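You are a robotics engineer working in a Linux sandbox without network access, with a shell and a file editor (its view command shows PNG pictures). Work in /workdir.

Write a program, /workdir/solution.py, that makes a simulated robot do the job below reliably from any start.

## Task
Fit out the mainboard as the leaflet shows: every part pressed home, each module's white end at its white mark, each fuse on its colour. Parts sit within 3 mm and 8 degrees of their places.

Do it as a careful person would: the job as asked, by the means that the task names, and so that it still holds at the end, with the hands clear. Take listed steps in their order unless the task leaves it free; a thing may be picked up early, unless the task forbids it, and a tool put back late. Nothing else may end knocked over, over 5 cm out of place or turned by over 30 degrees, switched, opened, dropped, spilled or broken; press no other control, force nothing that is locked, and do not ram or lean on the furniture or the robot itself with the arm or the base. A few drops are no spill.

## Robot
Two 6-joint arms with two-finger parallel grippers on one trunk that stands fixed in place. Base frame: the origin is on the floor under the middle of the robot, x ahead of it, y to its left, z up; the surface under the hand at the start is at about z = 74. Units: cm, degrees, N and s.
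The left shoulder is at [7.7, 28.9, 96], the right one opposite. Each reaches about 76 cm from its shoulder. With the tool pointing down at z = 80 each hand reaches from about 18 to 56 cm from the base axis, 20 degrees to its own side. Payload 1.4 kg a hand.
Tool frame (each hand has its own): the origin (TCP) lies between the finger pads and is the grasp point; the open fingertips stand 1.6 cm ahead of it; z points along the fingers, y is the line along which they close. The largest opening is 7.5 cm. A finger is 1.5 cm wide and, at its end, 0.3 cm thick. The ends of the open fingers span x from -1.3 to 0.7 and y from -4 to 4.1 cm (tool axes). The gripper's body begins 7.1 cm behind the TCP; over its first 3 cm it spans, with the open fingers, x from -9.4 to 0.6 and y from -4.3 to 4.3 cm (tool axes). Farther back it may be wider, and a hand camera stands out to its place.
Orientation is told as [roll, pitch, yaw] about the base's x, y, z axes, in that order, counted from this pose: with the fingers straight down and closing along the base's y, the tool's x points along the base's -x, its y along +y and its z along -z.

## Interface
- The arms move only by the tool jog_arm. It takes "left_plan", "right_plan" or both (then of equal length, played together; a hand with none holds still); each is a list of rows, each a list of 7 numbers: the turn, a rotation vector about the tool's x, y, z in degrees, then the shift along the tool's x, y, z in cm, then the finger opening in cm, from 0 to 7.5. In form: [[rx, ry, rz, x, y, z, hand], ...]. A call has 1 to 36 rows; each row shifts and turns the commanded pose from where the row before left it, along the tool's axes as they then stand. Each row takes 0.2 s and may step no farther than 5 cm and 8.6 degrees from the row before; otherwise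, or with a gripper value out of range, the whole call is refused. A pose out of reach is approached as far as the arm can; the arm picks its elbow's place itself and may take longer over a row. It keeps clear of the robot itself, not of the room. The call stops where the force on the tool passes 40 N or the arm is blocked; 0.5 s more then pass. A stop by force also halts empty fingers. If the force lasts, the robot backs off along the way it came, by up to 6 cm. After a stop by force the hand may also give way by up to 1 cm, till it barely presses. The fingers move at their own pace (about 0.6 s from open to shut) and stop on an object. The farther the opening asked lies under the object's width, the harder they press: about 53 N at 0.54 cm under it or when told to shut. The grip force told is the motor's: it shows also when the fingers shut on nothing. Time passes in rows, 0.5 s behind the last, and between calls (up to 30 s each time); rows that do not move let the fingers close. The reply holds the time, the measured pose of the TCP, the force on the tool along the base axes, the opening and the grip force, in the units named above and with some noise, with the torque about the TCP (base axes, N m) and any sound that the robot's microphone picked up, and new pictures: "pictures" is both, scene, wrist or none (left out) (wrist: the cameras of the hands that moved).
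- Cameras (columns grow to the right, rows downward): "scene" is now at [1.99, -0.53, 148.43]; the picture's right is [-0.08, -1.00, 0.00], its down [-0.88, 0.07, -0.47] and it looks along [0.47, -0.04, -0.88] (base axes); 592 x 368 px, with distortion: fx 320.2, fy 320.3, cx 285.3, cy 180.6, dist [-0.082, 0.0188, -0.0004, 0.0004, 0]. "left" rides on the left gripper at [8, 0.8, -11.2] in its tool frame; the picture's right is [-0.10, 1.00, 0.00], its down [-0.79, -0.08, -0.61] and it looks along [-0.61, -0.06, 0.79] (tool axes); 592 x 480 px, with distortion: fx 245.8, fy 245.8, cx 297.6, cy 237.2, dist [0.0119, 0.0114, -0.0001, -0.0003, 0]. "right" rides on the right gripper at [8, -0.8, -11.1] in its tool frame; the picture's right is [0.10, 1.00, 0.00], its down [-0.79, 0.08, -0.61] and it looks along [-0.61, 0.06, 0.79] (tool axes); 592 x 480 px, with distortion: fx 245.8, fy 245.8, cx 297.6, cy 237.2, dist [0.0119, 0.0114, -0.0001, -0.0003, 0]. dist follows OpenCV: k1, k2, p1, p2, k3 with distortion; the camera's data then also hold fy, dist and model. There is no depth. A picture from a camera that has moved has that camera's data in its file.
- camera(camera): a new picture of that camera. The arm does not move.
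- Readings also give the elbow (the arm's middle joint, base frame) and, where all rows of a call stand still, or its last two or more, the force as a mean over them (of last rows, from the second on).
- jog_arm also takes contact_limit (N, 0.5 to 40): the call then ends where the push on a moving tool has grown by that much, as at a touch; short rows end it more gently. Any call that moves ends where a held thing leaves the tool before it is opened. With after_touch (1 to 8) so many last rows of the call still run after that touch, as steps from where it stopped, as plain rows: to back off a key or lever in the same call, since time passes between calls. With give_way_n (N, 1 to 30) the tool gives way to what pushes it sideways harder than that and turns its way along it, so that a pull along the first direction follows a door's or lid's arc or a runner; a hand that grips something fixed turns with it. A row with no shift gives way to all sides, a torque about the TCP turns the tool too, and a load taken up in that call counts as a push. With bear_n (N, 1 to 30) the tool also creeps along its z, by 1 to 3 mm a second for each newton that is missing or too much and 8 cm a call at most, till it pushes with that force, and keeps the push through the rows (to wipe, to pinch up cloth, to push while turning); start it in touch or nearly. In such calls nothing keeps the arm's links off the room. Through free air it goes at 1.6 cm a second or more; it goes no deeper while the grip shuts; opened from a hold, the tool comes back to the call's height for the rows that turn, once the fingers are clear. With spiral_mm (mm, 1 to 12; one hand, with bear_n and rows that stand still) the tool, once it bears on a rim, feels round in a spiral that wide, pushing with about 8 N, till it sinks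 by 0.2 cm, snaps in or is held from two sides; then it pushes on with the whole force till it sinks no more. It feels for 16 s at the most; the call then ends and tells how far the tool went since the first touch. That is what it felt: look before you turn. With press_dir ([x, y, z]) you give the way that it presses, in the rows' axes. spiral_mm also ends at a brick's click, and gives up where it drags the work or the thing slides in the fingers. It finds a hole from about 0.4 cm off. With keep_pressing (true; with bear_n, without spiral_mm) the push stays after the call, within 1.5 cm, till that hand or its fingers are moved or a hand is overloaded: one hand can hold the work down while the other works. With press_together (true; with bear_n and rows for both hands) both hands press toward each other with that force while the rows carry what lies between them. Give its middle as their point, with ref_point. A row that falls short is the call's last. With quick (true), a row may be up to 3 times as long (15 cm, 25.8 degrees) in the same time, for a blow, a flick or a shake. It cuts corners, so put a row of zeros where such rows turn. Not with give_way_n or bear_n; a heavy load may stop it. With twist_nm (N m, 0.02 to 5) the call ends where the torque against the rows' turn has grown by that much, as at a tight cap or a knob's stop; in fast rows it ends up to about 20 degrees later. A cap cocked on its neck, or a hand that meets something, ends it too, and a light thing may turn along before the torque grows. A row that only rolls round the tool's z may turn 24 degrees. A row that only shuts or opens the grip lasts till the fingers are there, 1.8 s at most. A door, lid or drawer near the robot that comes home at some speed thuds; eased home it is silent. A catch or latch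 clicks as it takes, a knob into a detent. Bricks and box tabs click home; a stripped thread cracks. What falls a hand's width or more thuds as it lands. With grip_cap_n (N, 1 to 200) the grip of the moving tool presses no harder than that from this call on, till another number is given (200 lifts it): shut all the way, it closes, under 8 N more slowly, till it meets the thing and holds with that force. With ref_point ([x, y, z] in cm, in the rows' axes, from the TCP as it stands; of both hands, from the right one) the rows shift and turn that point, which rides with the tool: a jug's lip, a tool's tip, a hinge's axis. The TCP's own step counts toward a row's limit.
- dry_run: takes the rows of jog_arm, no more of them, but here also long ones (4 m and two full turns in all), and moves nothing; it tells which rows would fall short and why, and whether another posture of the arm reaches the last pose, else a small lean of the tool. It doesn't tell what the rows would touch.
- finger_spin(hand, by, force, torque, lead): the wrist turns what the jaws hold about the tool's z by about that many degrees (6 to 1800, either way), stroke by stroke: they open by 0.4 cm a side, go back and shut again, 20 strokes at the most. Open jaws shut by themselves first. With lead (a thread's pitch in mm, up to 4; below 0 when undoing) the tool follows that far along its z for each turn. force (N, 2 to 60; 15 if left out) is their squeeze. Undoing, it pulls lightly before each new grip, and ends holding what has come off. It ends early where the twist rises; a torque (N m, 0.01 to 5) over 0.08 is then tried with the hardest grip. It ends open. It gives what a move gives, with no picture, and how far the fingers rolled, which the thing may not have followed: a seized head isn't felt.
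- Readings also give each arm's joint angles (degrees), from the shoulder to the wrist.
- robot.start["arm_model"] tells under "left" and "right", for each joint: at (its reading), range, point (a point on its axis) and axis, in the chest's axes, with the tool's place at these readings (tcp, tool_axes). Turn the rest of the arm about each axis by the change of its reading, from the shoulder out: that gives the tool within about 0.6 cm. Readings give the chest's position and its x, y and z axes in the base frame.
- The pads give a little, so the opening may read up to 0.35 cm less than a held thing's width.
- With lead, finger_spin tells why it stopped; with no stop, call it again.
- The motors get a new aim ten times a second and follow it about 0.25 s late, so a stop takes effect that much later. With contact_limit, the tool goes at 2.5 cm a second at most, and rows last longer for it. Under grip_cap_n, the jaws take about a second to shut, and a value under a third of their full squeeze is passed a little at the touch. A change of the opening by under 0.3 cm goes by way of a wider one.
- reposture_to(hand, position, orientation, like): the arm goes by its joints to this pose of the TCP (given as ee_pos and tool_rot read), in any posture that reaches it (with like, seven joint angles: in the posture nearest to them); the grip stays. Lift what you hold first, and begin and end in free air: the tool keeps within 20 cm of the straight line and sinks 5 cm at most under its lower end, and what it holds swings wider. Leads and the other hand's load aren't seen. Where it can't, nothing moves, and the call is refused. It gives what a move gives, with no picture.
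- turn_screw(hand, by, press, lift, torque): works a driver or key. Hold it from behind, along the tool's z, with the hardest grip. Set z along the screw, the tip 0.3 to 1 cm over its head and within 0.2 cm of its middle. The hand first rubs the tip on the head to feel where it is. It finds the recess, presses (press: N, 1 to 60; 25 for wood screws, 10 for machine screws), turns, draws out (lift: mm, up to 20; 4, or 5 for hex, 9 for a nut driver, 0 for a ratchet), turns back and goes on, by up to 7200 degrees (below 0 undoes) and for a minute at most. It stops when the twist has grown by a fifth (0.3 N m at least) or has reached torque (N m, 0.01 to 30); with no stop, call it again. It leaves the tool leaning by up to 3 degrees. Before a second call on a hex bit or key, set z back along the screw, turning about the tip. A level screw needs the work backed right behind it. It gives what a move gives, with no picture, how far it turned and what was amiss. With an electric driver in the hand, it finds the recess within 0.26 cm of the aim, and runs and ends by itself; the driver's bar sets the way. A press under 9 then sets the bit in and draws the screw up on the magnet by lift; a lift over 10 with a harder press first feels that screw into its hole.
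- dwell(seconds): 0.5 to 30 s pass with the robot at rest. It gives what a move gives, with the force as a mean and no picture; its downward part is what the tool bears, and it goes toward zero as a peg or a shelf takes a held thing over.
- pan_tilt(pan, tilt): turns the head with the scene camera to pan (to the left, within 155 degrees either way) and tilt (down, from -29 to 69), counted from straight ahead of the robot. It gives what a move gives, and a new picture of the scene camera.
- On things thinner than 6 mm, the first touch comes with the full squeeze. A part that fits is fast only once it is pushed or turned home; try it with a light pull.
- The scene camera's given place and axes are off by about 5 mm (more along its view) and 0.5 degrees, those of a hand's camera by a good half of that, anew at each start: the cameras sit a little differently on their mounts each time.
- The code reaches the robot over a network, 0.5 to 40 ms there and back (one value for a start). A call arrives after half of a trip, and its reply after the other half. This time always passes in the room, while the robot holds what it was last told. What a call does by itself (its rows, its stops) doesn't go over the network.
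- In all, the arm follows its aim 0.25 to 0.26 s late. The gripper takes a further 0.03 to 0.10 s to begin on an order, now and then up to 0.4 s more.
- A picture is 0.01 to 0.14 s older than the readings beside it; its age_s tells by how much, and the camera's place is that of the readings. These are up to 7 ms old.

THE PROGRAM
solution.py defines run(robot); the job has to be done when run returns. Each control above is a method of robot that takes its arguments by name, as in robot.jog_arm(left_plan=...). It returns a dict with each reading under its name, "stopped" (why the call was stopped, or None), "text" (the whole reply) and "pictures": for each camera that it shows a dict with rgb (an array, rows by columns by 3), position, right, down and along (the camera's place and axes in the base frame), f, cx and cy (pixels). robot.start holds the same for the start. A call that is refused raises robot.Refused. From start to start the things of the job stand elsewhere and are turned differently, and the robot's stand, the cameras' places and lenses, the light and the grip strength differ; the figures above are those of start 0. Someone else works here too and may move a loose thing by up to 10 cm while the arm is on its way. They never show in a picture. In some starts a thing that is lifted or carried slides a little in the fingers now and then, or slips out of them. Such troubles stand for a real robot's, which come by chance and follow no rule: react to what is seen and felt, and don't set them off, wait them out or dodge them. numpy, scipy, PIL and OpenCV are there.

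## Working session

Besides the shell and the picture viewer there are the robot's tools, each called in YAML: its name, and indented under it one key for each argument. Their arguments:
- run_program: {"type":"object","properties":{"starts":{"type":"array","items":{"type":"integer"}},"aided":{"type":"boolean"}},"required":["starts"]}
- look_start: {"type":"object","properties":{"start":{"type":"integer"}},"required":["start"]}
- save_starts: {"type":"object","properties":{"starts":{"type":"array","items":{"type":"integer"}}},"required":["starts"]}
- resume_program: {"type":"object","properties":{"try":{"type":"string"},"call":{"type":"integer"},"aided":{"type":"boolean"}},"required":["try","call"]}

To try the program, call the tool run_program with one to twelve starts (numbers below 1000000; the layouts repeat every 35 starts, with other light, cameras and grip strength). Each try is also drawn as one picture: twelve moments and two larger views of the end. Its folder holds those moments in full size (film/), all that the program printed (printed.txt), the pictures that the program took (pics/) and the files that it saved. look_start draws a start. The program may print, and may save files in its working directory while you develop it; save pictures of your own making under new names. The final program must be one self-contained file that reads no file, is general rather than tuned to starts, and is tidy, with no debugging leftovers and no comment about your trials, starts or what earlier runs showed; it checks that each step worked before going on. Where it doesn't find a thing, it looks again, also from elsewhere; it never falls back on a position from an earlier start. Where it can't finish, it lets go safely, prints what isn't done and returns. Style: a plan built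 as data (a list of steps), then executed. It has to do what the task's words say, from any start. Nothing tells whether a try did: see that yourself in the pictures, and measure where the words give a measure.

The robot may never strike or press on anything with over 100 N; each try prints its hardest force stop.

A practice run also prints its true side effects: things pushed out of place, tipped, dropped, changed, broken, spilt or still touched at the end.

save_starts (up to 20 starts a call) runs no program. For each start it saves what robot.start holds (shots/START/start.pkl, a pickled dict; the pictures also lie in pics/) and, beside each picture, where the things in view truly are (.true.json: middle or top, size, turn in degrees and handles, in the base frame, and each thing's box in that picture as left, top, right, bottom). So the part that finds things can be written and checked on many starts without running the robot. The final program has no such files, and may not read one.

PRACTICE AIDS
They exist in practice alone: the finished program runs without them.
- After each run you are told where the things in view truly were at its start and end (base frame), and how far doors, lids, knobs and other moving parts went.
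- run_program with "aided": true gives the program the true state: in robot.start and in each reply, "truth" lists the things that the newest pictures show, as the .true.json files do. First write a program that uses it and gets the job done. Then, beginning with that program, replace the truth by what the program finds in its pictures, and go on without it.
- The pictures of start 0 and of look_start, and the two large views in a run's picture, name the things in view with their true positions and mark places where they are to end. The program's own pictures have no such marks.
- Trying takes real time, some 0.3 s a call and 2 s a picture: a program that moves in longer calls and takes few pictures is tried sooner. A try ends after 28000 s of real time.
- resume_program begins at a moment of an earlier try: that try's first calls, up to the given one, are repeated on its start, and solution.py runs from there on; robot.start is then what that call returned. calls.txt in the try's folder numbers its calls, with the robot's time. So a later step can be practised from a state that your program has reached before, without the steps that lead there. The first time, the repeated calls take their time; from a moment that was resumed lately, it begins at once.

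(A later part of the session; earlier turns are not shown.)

```bash
cd /workdir; cat src/s6_bench.py
```

```text
# ---------------------------------------------------------------------------------------- bench

def columns(places, heights):
    """The points at some heights over each of some places on the table."""
    return np.insert(places, 2, TABLE, -1)[..., None, :] + np.outer(heights, Z)


def cell(spot):
    """The index of the place nearest to a spot."""
    return tuple(((spot[:2] - Ground.CORNER) // 0.5).clip(0, np.array(Bench.PLACES.shape[:2]) - 1).astype(int))


class Bench:
    """What is known of the table and the things on it, and how to move over it."""

    LEVELS, WALL, SLOPE = np.array([0, 0.8, 1.6, 2.4, 3.2, 4.5, 6]), 28.0, 1.6
    PLACES = Ground.CORNER + 0.5 * (np.moveaxis(np.indices((180, 248)), 0, -1) + 0.5)

    def __init__(self, robot):
        self.robot, self.arms = robot, [Arm(robot, "left"), Arm(robot, "right")]
        self.board, self.rack, self.loose, self.seated = None, None, [], []
        self.extent = self.inland = np.zeros(self.PLACES.shape[:2], bool)  # the places that may be, and surely are, on the table
        self.clutter = np.zeros(self.PLACES.shape[:2], "f4")  # how high other things stand on them
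        self.busy, self.eyes = None, [np.zeros(3)]

    def fitted(self, board):
        return [(BOARD, board), *[(shape, board @ seat) for shape, seat in self.seated]]

    def things(self, but=None):
        board = [] if self.board is None else self.fitted(self.board)
        return [*board, *self.stand(), *[part.thing for part in self.loose if part is not but]]

    def supports(self):
        """What a part may lie on or lean on."""
        return Ground([*self.fitted(self.board), *self.stand()])

    def ground(self, but=None):
        return Ground(self.things(but), np.where(self.clutter > 0, TABLE + self.clutter, -1000).astype("f4"))

    def way(self, arm, pose, points):
        """The poses by which a hand, with some points on it, gets to a pose over whatever lies between."""
        ground, direct, routes = self.ground(), np.array(arm.route(pose)), []
        bow = np.sin(np.linspace(0, np.pi, len(direct))).clip(0) ** 0.5
        for detour in (0, -7, 7, -14):
            route = np.array([shifted(step, X * detour * share) for step, share in zip(direct, bow)])
            swept = carry_all(route, points)
            lifts = (ground.floor(swept) + 0.5 - swept[..., 2]).max(1).clip(0)
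            route[:, 2, 3] += maximum_filter1d(lifts, 7)
            routes.append((lifts.max() + 0.8 * abs(detour) + max(0, -4 - arm.ease(route).min()), route))
        route = min(routes, key=lambda option: option[0])[1]
        P('  travel', [round(r[0], 1) for r in routes], len(route)) if routes[0][0] > 9 else 0  #D
        return [*route[:-1:2], route[-1], pose]

    def travel(self, arm, pose, grip=None, near=1.2):
        """Take a hand near to a pose, after parking the other."""
        if self.busy not in (None, arm):
            self.park(self.busy)
        self.busy = arm
        points = np.vstack([hand_points(round(arm.opening, 1)), *([carry(grip.held, grip.kind.shape.points)] if grip else [])])
        arm.rebase()
        for _ in range(3):
            arm.follow(arm.lead(self.way(arm, pose, points), 3 if grip else 4.8), rest=1)
            arm.rebase()
            miss = twist_between(arm.tool, pose)
            if within(miss, near, 3 * near):
                return
            P('  missed', miss)  #D
        raise Stopped(f"the {arm.side} hand fell short")

    def glide(self, arm, pose):
        """Travel to a pose to look from, for which coming near is good enough."""
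        arm.opening = WIDEST
        with suppress(Stopped):
            self.travel(arm, pose, near=5)

    def free_spots(self, ground, count=14):
        """Some well spread places on the bare table, as roomy and as handy for the arms as can be had."""
        free = self.inland & (cv2.resize(ground.layers[0], self.extent.shape[::-1], interpolation=cv2.INTER_AREA) < -999)
        room, spots = cv2.distanceTransform(free.astype("u1"), cv2.DIST_L2, 5) * 0.5, []
        merit = np.where(room > 3.2, np.minimum(room, 6) - 0.1 * norm(self.PLACES - [36, self.board[1, 3] / 2]), -np.inf)
        while len(spots) < count and merit.max() > -np.inf:
            spots.append(self.PLACES[np.unravel_index(merit.argmax(), merit.shape)])
            merit[norm(self.PLACES - spots[-1]) < 5] = -np.inf
        return spots

    def park(self, arm):
        self.busy = arm
        self.travel(arm, frame((23, 0, TABLE + 25) + 47 * arm.outward, pointing(30 * arm.outward[1], 0)), near=5)
        self.busy = None

    def outlooks(self, arm, points):
        """Safe poses for a hand to look from, and how well, from 0 to 1, each one shows each point."""
        grid = itertools.product(range(20, 64, 6), range(-12, 40, 7), (11, 18), range(-75, 76, 30), (15, 0, -15, -30), (-15, 0, 15))
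        poses = np.array([frame((x, 0, TABLE + z) + y * arm.outward, pointing(*angles)) for x, y, z, *angles in grid])
        poses = poses[arm.ease(poses) > 5]
        hands = carry_all(poses, np.vstack([HAND.points, fingers(WIDEST).points]))
        poses = poses[(hands[..., 2] > self.ground().floor(hands) + 1.5).all(1)]
        local = (points - poses[:, None, :3, 3]) @ poses[:, :3, :3]
        return poses, arm.field.sees(local, 20) * plainness(points - carry_all(poses, arm.mount[None, :3, 3]))

    def set_up(self):
        """Find the board from above, then calibrate both arms on it; give the pictures taken."""
        for arm in self.arms:
            arm.find_fingers([self.robot.start["pictures"][arm.side]])
            self.park(arm)
        for pan, tilt in ((0, 58), (15, 50), (-15, 50), (0, 67)):
            picture = self.robot.pan_tilt(pan=pan, tilt=tilt)["pictures"]["scene"]
            overview = View(picture, camera_pose(picture))
            found = locate_board(overview, frame((48, 0, TABLE)), 18, range(-12, 13, 6))
            P('overview', found.share, found.count, found.pose[:3, 3], turn_of(found.pose))  #D
            if found.share > 0.6:
                break
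        else:
            raise Trouble("the board is not to be seen")
        self.board = rough = frame((*found.pose[:2, 3], TABLE), turn(Z * turn_of(found.pose)[2]))
        self.find_table(overview)
        sightings, shots = [], []
        for arm in self.arms:
            poses, merits = self.outlooks(arm, carry(self.board, [(x, y, DECK) for x in (-6, 0, 6) for y in (-9, 0, 9)]))
            poses = poses[((merits > 0).sum(1) >= 7) & (merits.sum(1) > 2.2)]
            postures = arm.angles(poses) * [2, 2, 2, 1, 1, 0.4]
            chosen, pictures = [norm(postures - postures.mean(0)).argmin()], []
            while len(chosen) < 7:
                chosen.append(norm(postures[:, None] - postures[chosen]).min(1).argmax())
            P('calibration views', len(poses))  #D
            for pose in poses[chosen]:
                self.glide(arm, pose)
                pictures.append(arm.picture())
                shots.append((arm, arm.read, pictures[-1]))
                view = arm.view(pictures[-1], arm.read)
                found = locate_board(view, self.board, 4)
                P(arm.side, found.share, found.count, twist_between(self.board, found.pose))  #D
                if found.share > 0.6 and found.count > 150:
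                    sightings.append((arm, arm.read, inverse(view.pose) @ found.pose))
                    self.board = calibrate(self.arms, rough, sightings)
            arm.find_fingers(pictures)
        self.board = calibrate(self.arms, rough, sightings)
        overview.pose = self.board @ inverse(rough) @ overview.pose
        P('calibrated', self.board[:3, 3], turn_of(self.board), *[arm.errors[:7] for arm in self.arms])  #D
        self.find_table(overview)
        return [arm.view(picture, read) for arm, read, picture in shots]

    def find_table(self, view):
        """Mark the places on the table, and wall off those where the leaflet, leaning back, hides its far edge."""
        bare = view.shows_table(columns(self.PLACES, np.arange(0, 60, 2)), [(BOARD, self.board)])
        _, labels, stats, _ = cv2.connectedComponentsWithStats(bare[..., 0].astype("u1"))
        largest = (labels == 1 + stats[1:, cv2.CC_STAT_AREA].argmax()).astype("u1")
        table = cv2.fillConvexPoly(0 * largest, cv2.convexHull(cv2.findNonZero(largest)), 1)
        walled = (~bare.any(-1) & (self.PLACES[..., 0] > self.board[0, 3] + 8)).astype("u1")
        walled = cv2.morphologyEx(walled, cv2.MORPH_OPEN, np.ones((5, 15)))
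        behind = maximum_filter1d(0.5 * walled.cumsum(0), 17, axis=1)
        self.clutter = (walled * np.minimum(1 + self.SLOPE * behind, self.WALL)).astype("f4")
        self.extent = cv2.dilate(table, np.ones((13, 13))) > cv2.dilate(walled, np.ones((5, 5)))
        self.inland = cv2.erode(table, np.ones((5, 5))) > 0
        self.chart([view], self.extent)

    def chart(self, views, region):
        """Set how high unknown things stand: up to where the bare table shows through the air above them."""
        region = region & self.inland
        points = columns(self.PLACES[region], self.LEVELS)
        seen, clear = np.zeros((2, *points.shape[:2]))
        for view in views:
            steep = unit(points - view.eye)[..., 2] < -0.5
            seen += steep & view.sees(points)
            clear += steep & view.shows_table(points, self.things())
        empty = (clear >= np.maximum(1, 0.3 * seen)) | (self.LEVELS == self.LEVELS[-1])
        self.clutter[region] = np.where(seen[:, 0] > 0, self.LEVELS[empty.argmax(1)], self.clutter[region])

    def scan(self, points, enough):
        """Views, from new places if possible, that between them show points about `enough` well."""
        options = [(arm, *self.outlooks(arm, points)) for arm in self.arms]
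        shown, chosen = np.zeros(len(points)), []
        while len(chosen) < 12:
            gains = [(np.minimum(shown + merits, enough) - shown).sum(1) * (1 if arm is self.busy else 0.9)
                     * (0.6 + 0.08 * norm(carry_all(poses, arm.mount[None, :3, 3]) - self.eyes).min(1).clip(0, 5))
                     for arm, poses, merits in options]
            side = np.argmax([gain.max() for gain in gains])
            arm, poses, merits = options[side]
            best = gains[side].argmax()
            if gains[side][best] < 0.015 * enough * len(points):
                break
            chosen.append((arm, poses[best]))
            shown = np.minimum(shown + merits[best], enough)
            self.eyes.append(carry(poses[best], arm.mount[:3, 3]))
        P('scan', len(chosen), 'cover', np.percentile(shown / enough, [1, 5, 20, 50]))  #D
        views = []
        for arm, pose in sorted(chosen, key=lambda choice: (choice[0] is not self.busy, choice[0].side, choice[1][0, 3])):
            self.glide(arm, pose)
            views.append(arm.look())
        return views

    def survey(self, centre, radius, kinds, awry=True, views=()):
        """Find anew what lies within a radius of a point."""
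        region = self.extent & (norm(self.PLACES - centre[:2]) < radius)
        stride, enough = (5, 0.8) if radius > 15 else (3, 2.4)
        views = [*views, *self.scan(columns(self.PLACES[::stride, ::stride][region[::stride, ::stride]], [1])[:, 0], enough)]
        self.loose = [part for part in self.loose if part.kind not in kinds or not region[cell(part.middle)]]
        dump('survey', (views, [], self.board, self.extent, self.clutter, [(a.errors, a.mount, a.given_mount) for a in self.arms], centre, radius, [(s, p) for s, p in self.seated], self.rack, [(p.kind.name, p.pose) for p in self.loose]))  #D
        self.find_rack(views, region)
        self.find_parts(views, region, kinds, awry)
        self.chart(views, region)

    def find_rack(self, views, region):
        """Fit the fuse stand to the best of the white patches of about its size."""
        found = []
        for view in views:
            for _, spot, area in view.blobs([("white",)], self.fitted(self.board), TABLE + 0.5):
                if 14 < area < 55 and region[cell(spot)] and view.merit(spot) > 0.25:
                    pose, patch = frame((*spot[:2], TABLE)), Patch(view, spot + (CUBE - 0.5) * [11, 11, 1], 1.5, cells=80)
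                    tries = [patch.slide(RACK, spun(pose, RACK, angle), {PAINT["black"]: 4}) for angle in range(0, 180, 6)]
                    rack = fit(RACK, max(tries, key=lambda m: m[0])[1], [view], (), [0.6, 0.6, 0.15, 0.5, 0.5, 5], (5, 3, 2, 2))
                    found.append((rack.share * min(1, rack.count / 120) * patch.agreement(RACK, rack.pose, "white"), rack.pose))
        P('racks', np.array([q for q, _ in found]), [pose[:2, 3].round(1).tolist() for q, pose in found if q > .4][:3]); LAST['racks'] = found  #D
        best, pose = max(found, key=lambda rack: rack[0], default=(0, None))
        self.rack = pose if best > 0.4 else self.rack

    def strays(self, view, things):
        """The hue, place and merit of each patch in a view that may be a part other than some known things."""
        patches = [(hue, spot, view.merit(spot) * min(area, 1.5)) for hue, spot, area in view.blobs(HUES, things, TABLE + 1)
                   if 0.3 < area < 10 and self.extent[cell(spot)] and view.merit(spot) > 0.3]
        rings = np.reshape([spot for _, spot, _ in patches], (-1, 1, 3)) + [3 * turn(Z * angle)[0] for angle in range(0, 360, 20)]
        in_the_open = view.shows_table(rings, things).sum(1) > 0.4 * view.sees(rings).sum(1)
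        return list(itertools.compress(patches, in_the_open))

    def find_parts(self, views, region, kinds, awry):
        """Add the parts of some kinds that lie in a region; with `awry` also toppled ones and those on the board."""
        seeds, tried = [], []
        for view in views:
            board = view.mask([carry(self.board, BOARD.points)], 0)
            seeds += [(view, hue, spot, merit) for hue, spot, merit in self.strays(view, self.things_in(view) if awry else self.things())
                      if region[cell(spot)] and (awry or not view.read_off(board, view.project(spot)[0]))]
        supports = self.supports()
        for view, hue, spot, _ in sorted(seeds, key=lambda seed: -seed[3]):
            pixel = view.project(spot)[0]
            known = [part for part in self.loose if part.kind.hue in hue
                     and cv2.pointPolygonTest(view.outline(around(*part.thing, 0.3)), pixel, False) > 0]
            if known or sum(its_hue is hue and norm(spot - its_spot) < 2 for its_hue, its_spot in tried) >= 2:
                continue
            tried.append((hue, spot))
            middle = view.on_level(pixel, supports.level(spot) + 0.7)
            witnesses = sorted((other for other in views if other is not view and other.merit(middle) > 0.2),
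                               key=lambda other: -other.merit(middle + 2.4 * (CUBE - 0.5)).mean())[:3]
            part, sights = None, [view, *witnesses]
            for leaning in (False, True)[:1 + supports.close_to(spot)]:
                guesses = [(kind, pose) for kind in kinds if kind.hue in hue for pose in attitudes(kind, awry, leaning)]
                if guesses and not (part and part.quality > 0.82):
                    part = likelier(part, identify(sights, middle - 0.7 * Z, guesses, self.things(), leaning))
            P('seed', spot[:2], len(guesses), len(witnesses), part and (part.kind.name, part.middle, round(part.quality, 2))); LAST.setdefault('found', []).append((view, part, self.things()))  #D
            taken = [other.middle for other in self.loose] + [carry(pose, shape.middle) for shape, pose in self.fitted(self.board)[1:]]
            if part and part.quality > 0.62 and all(norm(part.middle - middle) > 1.2 for middle in taken):
                part.awry = awry or part.kind in FUSES.values()
                if not self.on_board(part) or min(presence(sight, part, self.things_in(sight)) for sight in sights[:2]) > 0.2:
                    self.loose.append(self.settle(part, view))

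    def settle(self, part, view):
        """Move a part along the line of sight, which tells least about it, until it rests on what is under it."""
        ray = unit(part.middle - view.eye)
        if part.pose[2, 2] > 0.9 and self.on_board(part):
            return part
        if part.pose[2, 2] > 0.9 and part.kind in FUSES.values() and self.rack is not None:
            for seat in (self.rack @ frame((0, y, RACK_SEAT)) for y in RACK_Y):
                if norm(np.cross(carry(seat, part.kind.shape.middle) - part.middle, ray)) < 0.8:
                    part.pose = seat
                    return part
        steps, supports = np.linspace(-1.5, 1.5, 61), self.supports()
        gaps = supports.clearance(carry(part.pose, part.kind.shape.edge_points) + steps[:, None, None] * ray, 2)
        part.pose = shifted(part.pose, ray * steps[(abs(gaps) + 0.1 * abs(steps)).argmin()])
        part.floor = min(supports.level(carry(part.pose, part.kind.grip)), foot(*part.thing) + 0.2)
        return part

    def on_board(self, part):
        return (abs(carry(inverse(self.board), part.middle)[:2]) < BOARD.high[1] * np.array([0.7, 1])).all()

    def stand(self):
        return [] if self.rack is None else [(RACK, self.rack)]

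    def see_rack(self, view, spot):
        """Bring the rack's pose up to date if it is close to a spot; tell whether nothing says that it has gone."""
        if self.rack is None or not Ground(self.stand()).close_to(spot):
            return True
        others = [*self.fitted(self.board), *[part.thing for part in self.loose]]
        slid = Patch(view, carry(self.rack, RACK.points), 1.2, others, 80).slide(RACK, self.rack, {PAINT["black"]: 4})[1]
        fits = [fit(RACK, pose, [view], others, [0.4, 0.4, 0.15, 0.5, 0.5, 3], (7, 5, 3, 2, 2)) for pose in (self.rack, slid)]
        found = max(fits, key=lambda option: option.count)
        P('  rack', found.share, found.count, twist_between(self.rack, found.pose), in_sight(view, RACK, self.rack, others))  #D
        if found.share > 0.45:
            self.rack = found.pose
        return found.share > 0.45 or in_sight(view, RACK, self.rack, others) < 0.3

    def things_in(self, view):
        """The known things, with the board where a view has it."""
        return [*self.fitted(self.see_board(view, self.board)), *self.stand(), *[part.thing for part in self.loose]]

    def see_board(self, view, guess, others=()):
        """The board's pose as a view has it."""
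        others = [*self.fitted(guess)[1:], *others]
        found = fit(BOARD, guess, [view], others, [0.6, 0.6, 0.6, 1, 1, 1], (10, 7, 5, 3, 2, 2))
        if found.share < 0.55 and found.count > 40:
            found = max(found, locate_board(view, guess, 1.8, others=others), key=lambda option: option.share)
        P('  board', found.share, found.count, twist_between(guess, found.pose))  #D
        return found.pose
```

View /workdir/runs/043_start174/film.png

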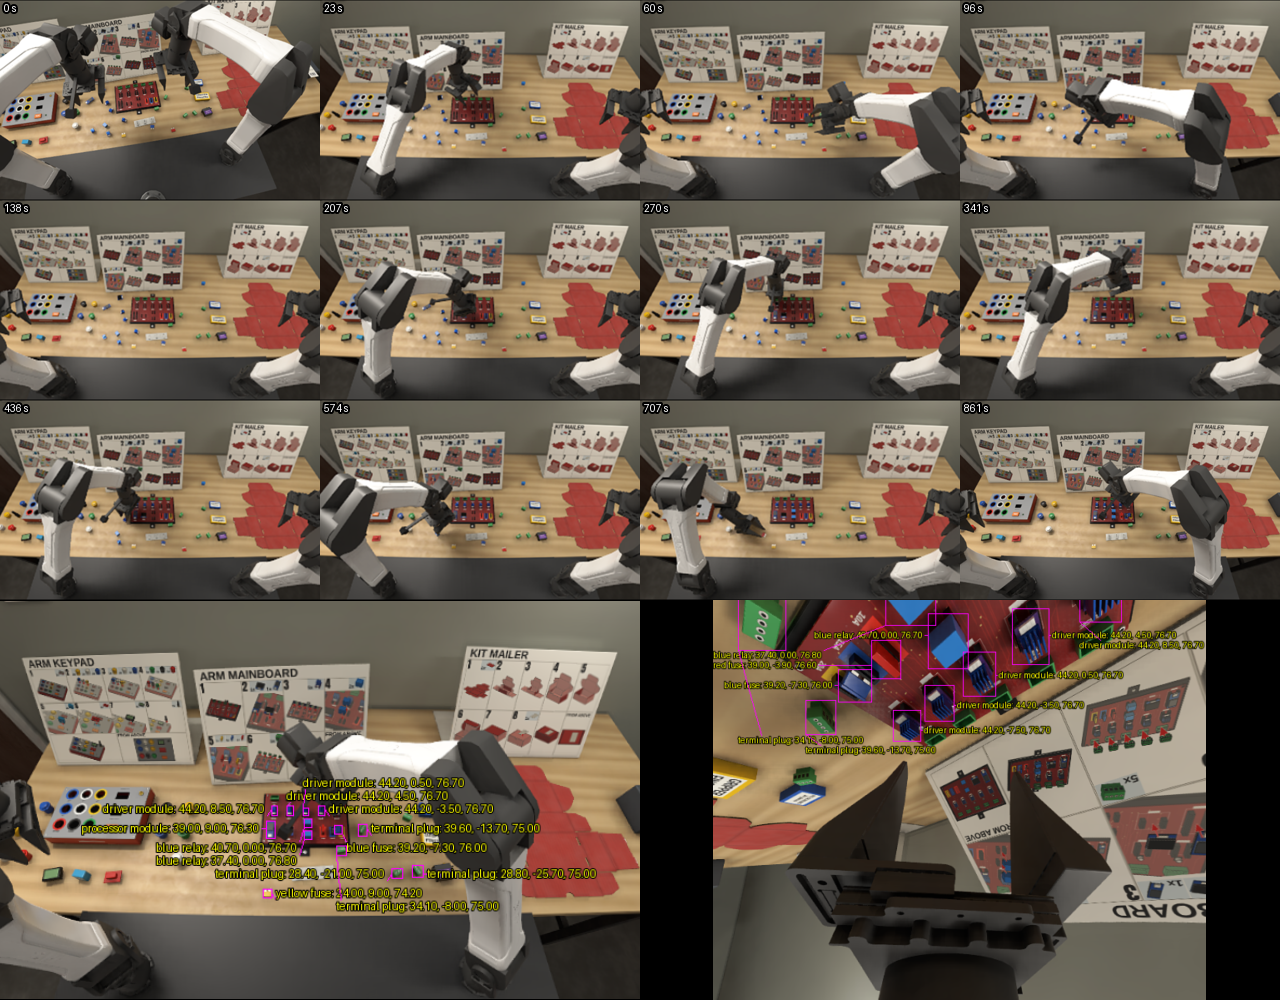

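```bash
cd /workdir; ls runs/043_start174/pics | tail -40 | tr '\n' ' '; sed -n 330,437p runs/043_start174/calls.txt | awk '{printf "%s:%s:%s ", $1,$2,substr($4,1,3)}'; cat mont.py; cat d7.py
```

```text
444_right.json 444_right.png 448_right.json 448_right.png 451_right.json 451_right.png 452_right.json 452_right.png 455_right.json 455_right.png 456_right.json 456_right.png 458_right.json 458_right.png 459_right.json 459_right.png 461_right.json 461_right.png 462_right.json 462_right.png 464_right.json 464_right.png 465_right.json 465_right.png 467_right.json 467_right.png 468_right.json 468_right.png 470_right.json 470_right.png 471_right.json 471_right.png 473_right.json 473_right.png 478_right.json 478_right.png 479_right.json 479_right.png 481_right.json 481_right.png 330:679.1:jog 331:681.1:dwe 332:681.2:cam 333:686.8:jog 334:686.8:cam 335:689.4:jog 336:690.3:jog 337:691.2:jog 338:692.8:jog 339:702.0:jog 340:704.5:jog 341:704.5:cam 342:706.5:jog 343:706.5:cam 344:706.6:cam 345:708.9:jog 346:708.9:cam 347:710.0:jog 348:710.9:jog 349:712.3:jog 350:712.3:cam 351:720.3:jog 352:721.8:jog 353:721.9:cam 354:726.4:jog 355:726.4:cam 356:731.2:jog 357:731.3:cam 358:736.4:jog 359:736.4:cam 360:741.4:jog 361:741.5:cam 362:746.4:jog 363:746.4:cam 364:751.4:jog 365:751.4:cam 366:753.5:jog 367:753.5:cam 368:755.5:jog 369:756.3:jog 370:757.2:jog 371:758.7:jog 372:758.8:cam 373:762.0:jog 374:762.0:cam 375:766.1:jog 376:766.1:cam 377:771.5:jog 378:771.6:cam 379:773.7:jog 380:773.7:cam 381:776.0:jog 382:776.0:cam 383:777.1:jog 384:778.0:jog 385:779.4:jog 386:779.4:cam 387:784.2:jog 388:784.3:cam 389:786.9:jog 390:787.8:jog 391:788.7:jog 392:790.3:jog 393:799.0:jog 394:804.8:jog 395:804.9:cam 396:806.9:jog 397:806.9:cam 398:808.0:jog 399:808.0:cam 400:810.4:jog 401:810.4:cam 402:811.6:jog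 403:812.5:jog 404:813.9:jog 405:813.9:cam 406:822.4:jog 407:823.9:jog 408:823.9:cam 409:824.0:cam 410:828.5:jog 411:828.5:cam 412:828.5:cam 413:833.5:jog 414:833.5:cam 415:833.5:cam 416:835.5:jog 417:835.6:cam 418:835.6:cam 419:841.5:jog 420:841.6:cam 421:841.6:cam 422:843.6:jog 423:843.7:cam 424:843.7:cam 425:849.3:jog 426:849.3:cam 427:849.4:cam 428:851.4:jog 429:851.5:cam 430:853.4:jog 431:854.1:jog 432:855.1:jog 433:856.6:jog 434:856.6:cam 435:856.7:cam 436:860.9:jog 437:861.0:cam import sys,cv2,numpy as np
def mont(files,out,cols=3,scale=1,rot=False,crop=None):
    ims=[]
    for f in files:
        im=cv2.imread(f) if isinstance(f,str) else f
        if crop: im=im[crop[1]:crop[3],crop[0]:crop[2]]
        if rot: im=im[::-1,::-1]
        im=cv2.resize(im,None,fx=scale,fy=scale,interpolation=cv2.INTER_CUBIC if scale>=1 else cv2.INTER_AREA)
        if isinstance(f,str): cv2.putText(im,f.split('/')[-1][:-4],(3,14),0,.5,(0,255,255),1)
        ims.append(im)
    h=max(i.shape[0] for i in ims); w=max(i.shape[1] for i in ims)
    cols=min(cols,len(ims)); rows=(len(ims)+cols-1)//cols
    M=np.zeros((rows*h,cols*w,3),np.uint8)
    for k,i in enumerate(ims): M[k//cols*h:k//cols*h+i.shape[0],k%cols*w:k%cols*w+i.shape[1]]=i
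    cv2.imwrite(out,M)
if __name__=='__main__':
    import argparse
    p=argparse.ArgumentParser(); p.add_argument('f',nargs='+'); p.add_argument('-o',default='/workdir/v/a.png'); p.add_argument('-c',type=int,default=3); p.add_argument('-s',type=float,default=1); p.add_argument('-r',action='store_true'); p.add_argument('-x',type=int,nargs=4)
    a=p.parse_args(); mont(a.f,a.o,a.c,a.s,a.r,a.x)
from tools import *
import glob,sys,sol
run='039_start29'
f=sorted(glob.glob(f'runs/{run}/snap/*state.pkl'))[0]
job,n,pen=state(run,int(f.split('/')[-1][:4]))
part0=max((p for p in job.loose if p.kind is PLUG),key=lambda p:p.middle[0])
job.seated=[(s.kind.shape,s.seat) for s in PLAN[:12]]
for rest,yaw in ((0,0),(0,30),(0,90),(1,0),(1,90),(2,0),(2,90)):
    part=Part(PLUG,frame((*part0.middle[:2],TABLE),turn(Z*yaw))@RESTS[PLUG][rest]); job.loose=[part]; o=f'{rest} {yaw}: '
    for i in range(9):
        m=job.choose(PLAN[12],np.zeros((2,240)))
        if not isinstance(m,Sweep): o+='-> %s'%(m and '%s %.0f'%(m.arm.side,m.cost)); break
        o+='%s %s tip %s; '%(m.arm.side[0],m.shift[:2].round(1),(carry(m.start,FINGERTIPS[1])-part.middle).round(1)); part.pose=shifted(part.pose,m.shift*(1-.7/norm(m.shift)))
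    print(o,part.middle)
```

```bash
cd /workdir; cat src/s1_geom.py | head -150; cat src/s2_shapes.py
```

```text
"""Fit out the mainboard as its leaflet shows.

The hand cameras find the board and the loose parts by matching box models to the pictures, and
the board doubles as the target on which the arms' joint errors are measured.  Each part is picked
up (swept nearer first if it is out of reach), set down and gripped anew if no single grip serves
both the table and the socket, lined up over its socket by sight, pressed home and checked.
Lengths are in cm; poses are 4 x 4 matrices.
"""
import itertools
from contextlib import suppress
from dataclasses import dataclass
from functools import cached_property, lru_cache

import cv2
import numpy as np
from scipy.linalg import block_diag
from scipy.ndimage import gaussian_filter, maximum_filter1d
from scipy.optimize import least_squares
from scipy.spatial import ConvexHull
from scipy.spatial.transform import Rotation
from scipy.special import expit
import sys; sys.path.insert(0, '/workdir'); from dbg import P, Rec, snap, dump, true_near, LAST; G = globals()  #D

# ------------------------------------------------------------------------------------- geometry

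X, Y, Z = np.eye(3)
TOOL_DOWN = np.diag([-1.0, 1.0, -1.0])
TABLE = 74.0


def turn(vector):
    """The rotation matrix of a rotation vector given in degrees."""
    return cv2.Rodrigues(np.radians(np.asarray(vector, float)))[0]


def turn_of(matrix):
    """The rotation vector, in degrees, of a rotation matrix."""
    return Rotation.from_matrix(matrix[:3, :3]).as_rotvec(degrees=True)


def frame(position=(0, 0, 0), rotation=np.eye(3)):
    pose = np.eye(4)
    pose[:3, :3], pose[:3, 3] = rotation, position
    return pose


def inverse(pose):
    return frame(-pose[:3, 3] @ pose[:3, :3], pose[:3, :3].T)


def carry(pose, points):
    return np.asarray(points, float) @ pose[:3, :3].T + pose[:3, 3]


def carry_all(poses, points):
    """The same points under each of a stack of poses."""
    return points @ poses[:, :3, :3].transpose(0, 2, 1) + poses[:, None, :3, 3]


def shifted(pose, shift):
    return frame(shift) @ pose


def nudge(twist):
    """The pose of a small shift (cm) and turn (degrees), six numbers in all."""
    return frame(twist[:3], turn(twist[3:6]))


def twist_between(a, b):
    """The shift and the turn, along the base's axes, that lead from pose a to pose b."""
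    return np.r_[b[:3, 3] - a[:3, 3], turn_of(b[:3, :3] @ a[:3, :3].T)]


def displaced(pose, twist):
    """A pose after a shift and a turn along the base's axes."""
    return frame(pose[:3, 3] + twist[:3], turn(twist[3:]) @ pose[:3, :3])


def norm(vectors):
    return np.linalg.norm(vectors, axis=-1)


def within(twist, shift, angle):
    return norm(twist[:3]) < shift and norm(twist[3:]) < angle


def unit(vectors):
    return vectors / (norm(vectors)[..., None] + 1e-12)


def squared_up(matrix):
    left, _, right = np.linalg.svd(matrix)
    return left @ right


# --------------------------------------------------------------------------------------- shapes

PALETTE = {
    "table": (185, 160, 120), "black": (27, 25, 24), "finger": (48, 45, 42), "grey": (82, 82, 82),
    "white": (200, 196, 188), "pin": (105, 88, 58), "pcb": (105, 32, 38), "red": (185, 42, 38),
    "yellow": (190, 148, 25), "green": (58, 132, 70), "blue": (34, 62, 138), "sky": (62, 122, 190),
    "purple": (58, 32, 76),
}
PAINT = {name: number for number, name in enumerate(PALETTE)}
COLOURS = np.array(list(PALETTE.values()), float)

CUBE = np.array(list(itertools.product((0, 1), repeat=3)))
CUBE_FACES = [(0, 1, 3, 2), (4, 6, 7, 5), (0, 4, 5, 1), (2, 3, 7, 6), (0, 2, 6, 4), (1, 5, 7, 3)]
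CUBE_EDGES = [(a, a | bit) for bit in (4, 2, 1) for a in range(8) if not a & bit]


def box(paint, size, z, at=(0, 0)):
    """A solid of the given length and width, between two heights."""
    low = np.array([at[0] - size[0] / 2, at[1] - size[1] / 2, z[0]])
    return PAINT[paint], low + CUBE * [size[0], size[1], z[1] - z[0]]


def pair(paint, size, z, spacing, at=(0, 0)):
    return [box(paint, size, z, (at[0], at[1] + side * spacing / 2)) for side in (-1, 1)]


class Shape:
    """A rigid thing made of painted six-sided convex solids."""

    def __init__(self, solids, pitch=0.13):
        self.paints = np.array([paint for paint, _ in solids])
        self.corners = np.array([corners for _, corners in solids])
        self.points = self.corners.reshape(-1, 3)
        self.low, self.high = self.points.min(0), self.points.max(0)
        self.middle, self.radius = (self.low + self.high) / 2, norm(self.high - self.low) / 2
        self.faces = self.corners[:, CUBE_FACES]
        normals = unit(np.cross(self.faces[:, :, 2] - self.faces[:, :, 0], self.faces[:, :, 3] - self.faces[:, :, 1]))
        outward = self.faces.mean(2) - self.corners.mean(1)[:, None]
        self.normals = normals * np.sign((normals * outward).sum(2))[..., None]
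        self.offsets = np.einsum("sfk,sck->sfc", self.normals, self.corners).max(2)
        spots, ways = [], []
        for a, b in self.corners[:, CUBE_EDGES].reshape(-1, 2, 3):
            length = norm(b - a)
            if length > 0.09:
                count = max(1, round((length - 0.12) / pitch))
                spots += [a + unit(b - a) * (0.06 + (length - 0.12) * (k + 0.5) / count) for k in range(count)]
                ways += [unit(b - a)] * count
        self.edge_points, self.edge_ways = np.array(spots), np.array(ways)

    def cast(self, eye, rays):
        """How many ray lengths from the eye each ray meets the shape, and on which paint."""
        reach, paint = np.full(len(rays), np.inf), np.zeros(len(rays), int)
        near = norm(np.cross(unit(rays), self.middle - eye)) < self.radius
        slope = self.normals.transpose(1, 0, 2).astype("f4") @ rays[near].T.astype("f4") + np.float32(1e-12)
        steps = (self.offsets - self.normals @ eye).T[..., None].astype("f4") / slope
        enter = np.where(slope < 0, steps, -np.inf).max(0)
        enter[(enter > np.where(slope > 0, steps, np.inf).min(0)) | (enter < 0)] = np.inf
        reach[near], paint[near] = enter.min(0), self.paints[enter.argmin(0)]
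        return reach, paint


# A finger's cross-sections along the tool's z: z, least x, most x, inner y and outer y past half the opening.
FINGER = [(1.6, -0.72, 0.56, 0.0, 0.26), (-1.18, -2.96, 0.63, 0.06, 0.7),
          (-4.0, -5.63, 0.6, 0.27, 1.91), (-6.5, -8.5, 0.6, 0.27, 2.6)]
FINGERTIPS = np.array([[-0.72, 0, 1.6], [0.56, 0, 1.6]])
PALM = Shape([box("finger", (10.6, 15.0), (-11.0, -6.0), (-4.3, 0))], pitch=20)
HAND = Shape([box("finger", (10.0, 9.0), (-11.0, -7.1), (-4.4, 0)), box("finger", (7.0, 7.0), (-19.0, -11.0), (-4.4, 0)),
              box("finger", (2.8, 3.0), (-13.5, -10.3), (8.6, 0)), box("finger", (7.0, 2.0), (-12.8, -11.2), (4.0, 0))], pitch=1.5)
SHELF_EDGE, SHELF_Z = 16.8, (81.5, 85.0)  # the robot's own platform, which juts out over the table


def fingers(gap, pitch=0.13):
    return Shape([(PAINT["finger"], np.array([[ends[k][1 + i], side * (gap / 2 + ends[k][3 + j]), ends[k][0]]
                                              for i, j, k in CUBE]))
                  for side in (-1, 1) for ends in zip(FINGER, FINGER[1:])], pitch)


# The board's frame lies on the table under its middle: x toward the green sockets, y along their row.
DECK = 1.35
AXES_Y = (8.0, 4.0, 0.0, -4.0, -8.0)
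FUSE_Y = {"red": -4.4, "blue": -6.7, "yellow": -9.0}
RELAY_X = (-2.3, -5.6)


def board_solids():
    def strips(length, spacing, at):
        return pair("black", (length, 0.48), (DECK, DECK + 0.78), spacing, at)

    def mark(paint, size, at):
        return box(paint, size, (DECK, DECK + 0.01), at)

    solids = [box("black", (15.55, 22.15), (0, 0.42)), box("pcb", (14.4, 21.0), (DECK - 0.16, DECK)),
              *[box("black", (2.4, 2.4), (0, 0.17), (x, 0)) for x in (-8.8, 8.8)],
              *strips(3.94, 1.55, (-4.0, 8.5)), mark("white", (0.43, 1.22), (-6.5, 8.5)),
              *strips(1.44, 2.2, (-4.2, 4.3)), mark("white", (0.43, 1.22), (-6.0, 4.3))]
    for y in AXES_Y:
        solids += [box("green", (1.23, 2.2), (DECK, DECK + 1.0), (5.55, y)),
                   *strips(2.24, 1.3, (1.2, y)), mark("white", (0.43, 1.22), (-0.245, y))]
    for x in RELAY_X:
        solids += strips(1.34, 1.2, (x, -0.5))
    for colour, y in FUSE_Y.items():
        solids += [mark(colour, (2.9, 1.6), (-4.0, y)), box("black", (1.94, 0.64), (DECK, DECK + 0.8), (-4.0, y))]
    return solids


BOARD = Shape(board_solids(), pitch=0.3)
RACK_Y, RACK_SEAT = (-3.35, 0.0, 3.35), 0.54
RACK = Shape([box("white", (3.12, 9.85), (0.25, 0.4)), *[box("white", (1.94, 0.64), (0.4, 1.19), (0, y)) for y in RACK_Y],
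              *[box("black", (1.55, 0.24), (1.19, 1.2), (0, y)) for y in RACK_Y]], pitch=0.25)


@dataclass(eq=False)
class Kind:
    """A sort of part.  Its frame lies under its middle, at the tips of its pins, and is parallel
    to the board's once it is seated; a module's white end is its -x end."""
    name: str
    shape: Shape
    hue: str          # the paint that gives it away
    keyed: bool       # whether it has a white end that must face the mark
    rim: float        # height of its socket's rim over the table
    depth: float      # how far it sinks into the socket
    grip: tuple       # the point to take between the pads
    widths: tuple     # its size along x and y at that point
    lowest: tuple     # how far down the fingertips reach when they take it upright, across x and across y

    @property
    def reversal(self):
        """The half turn that swaps its ends."""
        return frame(self.grip, turn(Z * 180)) @ frame(-np.array(self.grip))


def fuse(colour):
    return Kind(f"{colour} fuse", Shape([
        box(colour, (1.89, 0.57), (1.72, 1.92)), box(colour, (1.77, 0.45), (0.65, 1.72)),
        *[box("white", (0.51, 0.08), (0, 0.65), (x, 0)) for x in (-0.46, 0.46)]]),
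        colour, False, DECK + 0.8, 0.65, (0, 0, 1.6), (1.9, 0.6), (0.75, 0.75))


SCREEN = Kind("screen module", Shape([
    box("blue", (2.78, 2.79), (0.85, 1.01)), box("black", (1.92, 2.64), (1.01, 1.42), (0.21, 0)),
    box("white", (0.43, 1.15), (1.01, 1.15), (-1.13, 0)), *pair("black", (1.25, 0.25), (0.6, 0.85), 2.2),
    *pair("pin", (1.05, 0.1), (0, 0.6), 2.2)]),
    "blue", True, DECK + 0.8, 0.6, (0, 0, 0.92), (2.8, 2.8), (0.45, 0.7))
PROCESSOR = Kind("processor module", Shape([
    box("blue", (4.4, 1.78), (0.86, 1.02)), box("grey", (1.94, 1.44), (1.02, 1.35), (0.61, 0)),
    box("white", (0.8, 0.83), (1.02, 1.4), (-1.83, 0)), *pair("black", (3.74, 0.25), (0.6, 0.86), 1.52),
    *pair("pin", (3.6, 0.1), (0, 0.6), 1.52)]),
    "blue", True, DECK + 0.8, 0.6, (0, 0, 0.92), (4.4, 1.78), (0.45, 0.7))
DRIVER = Kind("driver module", Shape([
    box("purple", (2.05, 1.55), (0.91, 1.05)), box("blue", (1.26, 1.27), (1.05, 1.32), (0.23, 0)),
    *[box("blue", (1.26, 0.1), (1.32, 2.31), (0.23, 0.293 * k)) for k in range(-2, 3)],
    box("white", (0.45, 0.96), (1.05, 1.23), (-0.76, 0)), *pair("black", (1.96, 0.23), (0.6, 0.91), 1.27),
    *pair("pin", (1.85, 0.1), (0, 0.6), 1.27)]),
    "blue", True, DECK + 0.8, 0.6, (0.2, 0, 1.65), (1.25, 1.25), (1.55, 1.35))
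RELAY = Kind("relay", Shape([box("sky", (1.49, 1.87), (0.64, 2.2)), *pair("pin", (1.0, 0.1), (0, 0.64), 1.2)]),
             "sky", False, DECK + 0.8, 0.62, (0, 0, 1.4), (1.5, 1.9), (0.9, 0.9))
PLUG = Kind("terminal plug", Shape([box("green", (1.25, 2.08), (0.83, 2.0)), box("green", (0.9, 1.83), (0, 0.83))]),
            "green", False, DECK + 1.0, 0.83, (0, 0, 1.45), (1.27, 2.1), (1.05, 1.05))
FUSES = {colour: fuse(colour) for colour in FUSE_Y}
KINDS = [SCREEN, PROCESSOR, DRIVER, RELAY, PLUG, *FUSES.values()]
HUES = [("blue", "sky"), ("green",), ("red",), ("yellow",)]


def resting_poses(shape):
    """The poses, over the origin of a level surface, in which a shape lies firmly; upright first."""
    volumes = np.prod(shape.corners[:, 7] - shape.corners[:, 0], axis=1)
    weight_centre = volumes @ shape.corners.mean(1) / volumes.sum()
    poses = []
    for plane in np.unique(ConvexHull(shape.points).equations.round(5), axis=0):
        rotation = Rotation.align_vectors([-Z], [plane[:3]])[0].as_matrix()
        points = (shape.points - weight_centre) @ rotation.T
        foot = points[points[:, 2] < points[:, 2].min() + 1e-3, :2]
        if -ConvexHull(foot).equations[:, 2].max() > 0.2 * -points[:, 2].min():
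            pose = frame(-(rotation @ shape.middle), rotation)
            poses.append(shifted(pose, -Z * carry(pose, shape.points)[:, 2].min()))
    return sorted(poses, key=lambda pose: -pose[2, 2])


RESTS = {kind: resting_poses(kind.shape) for kind in KINDS}
```

```bash
cd /workdir; python3 mont.py runs/043_start174/pics/{448,451,452,455,456,458,462,465,468,471,473,478,479,481}_right.png -c 4 -r -s 0.75 -x 60 20 532 460
```

```text
(no output)
```

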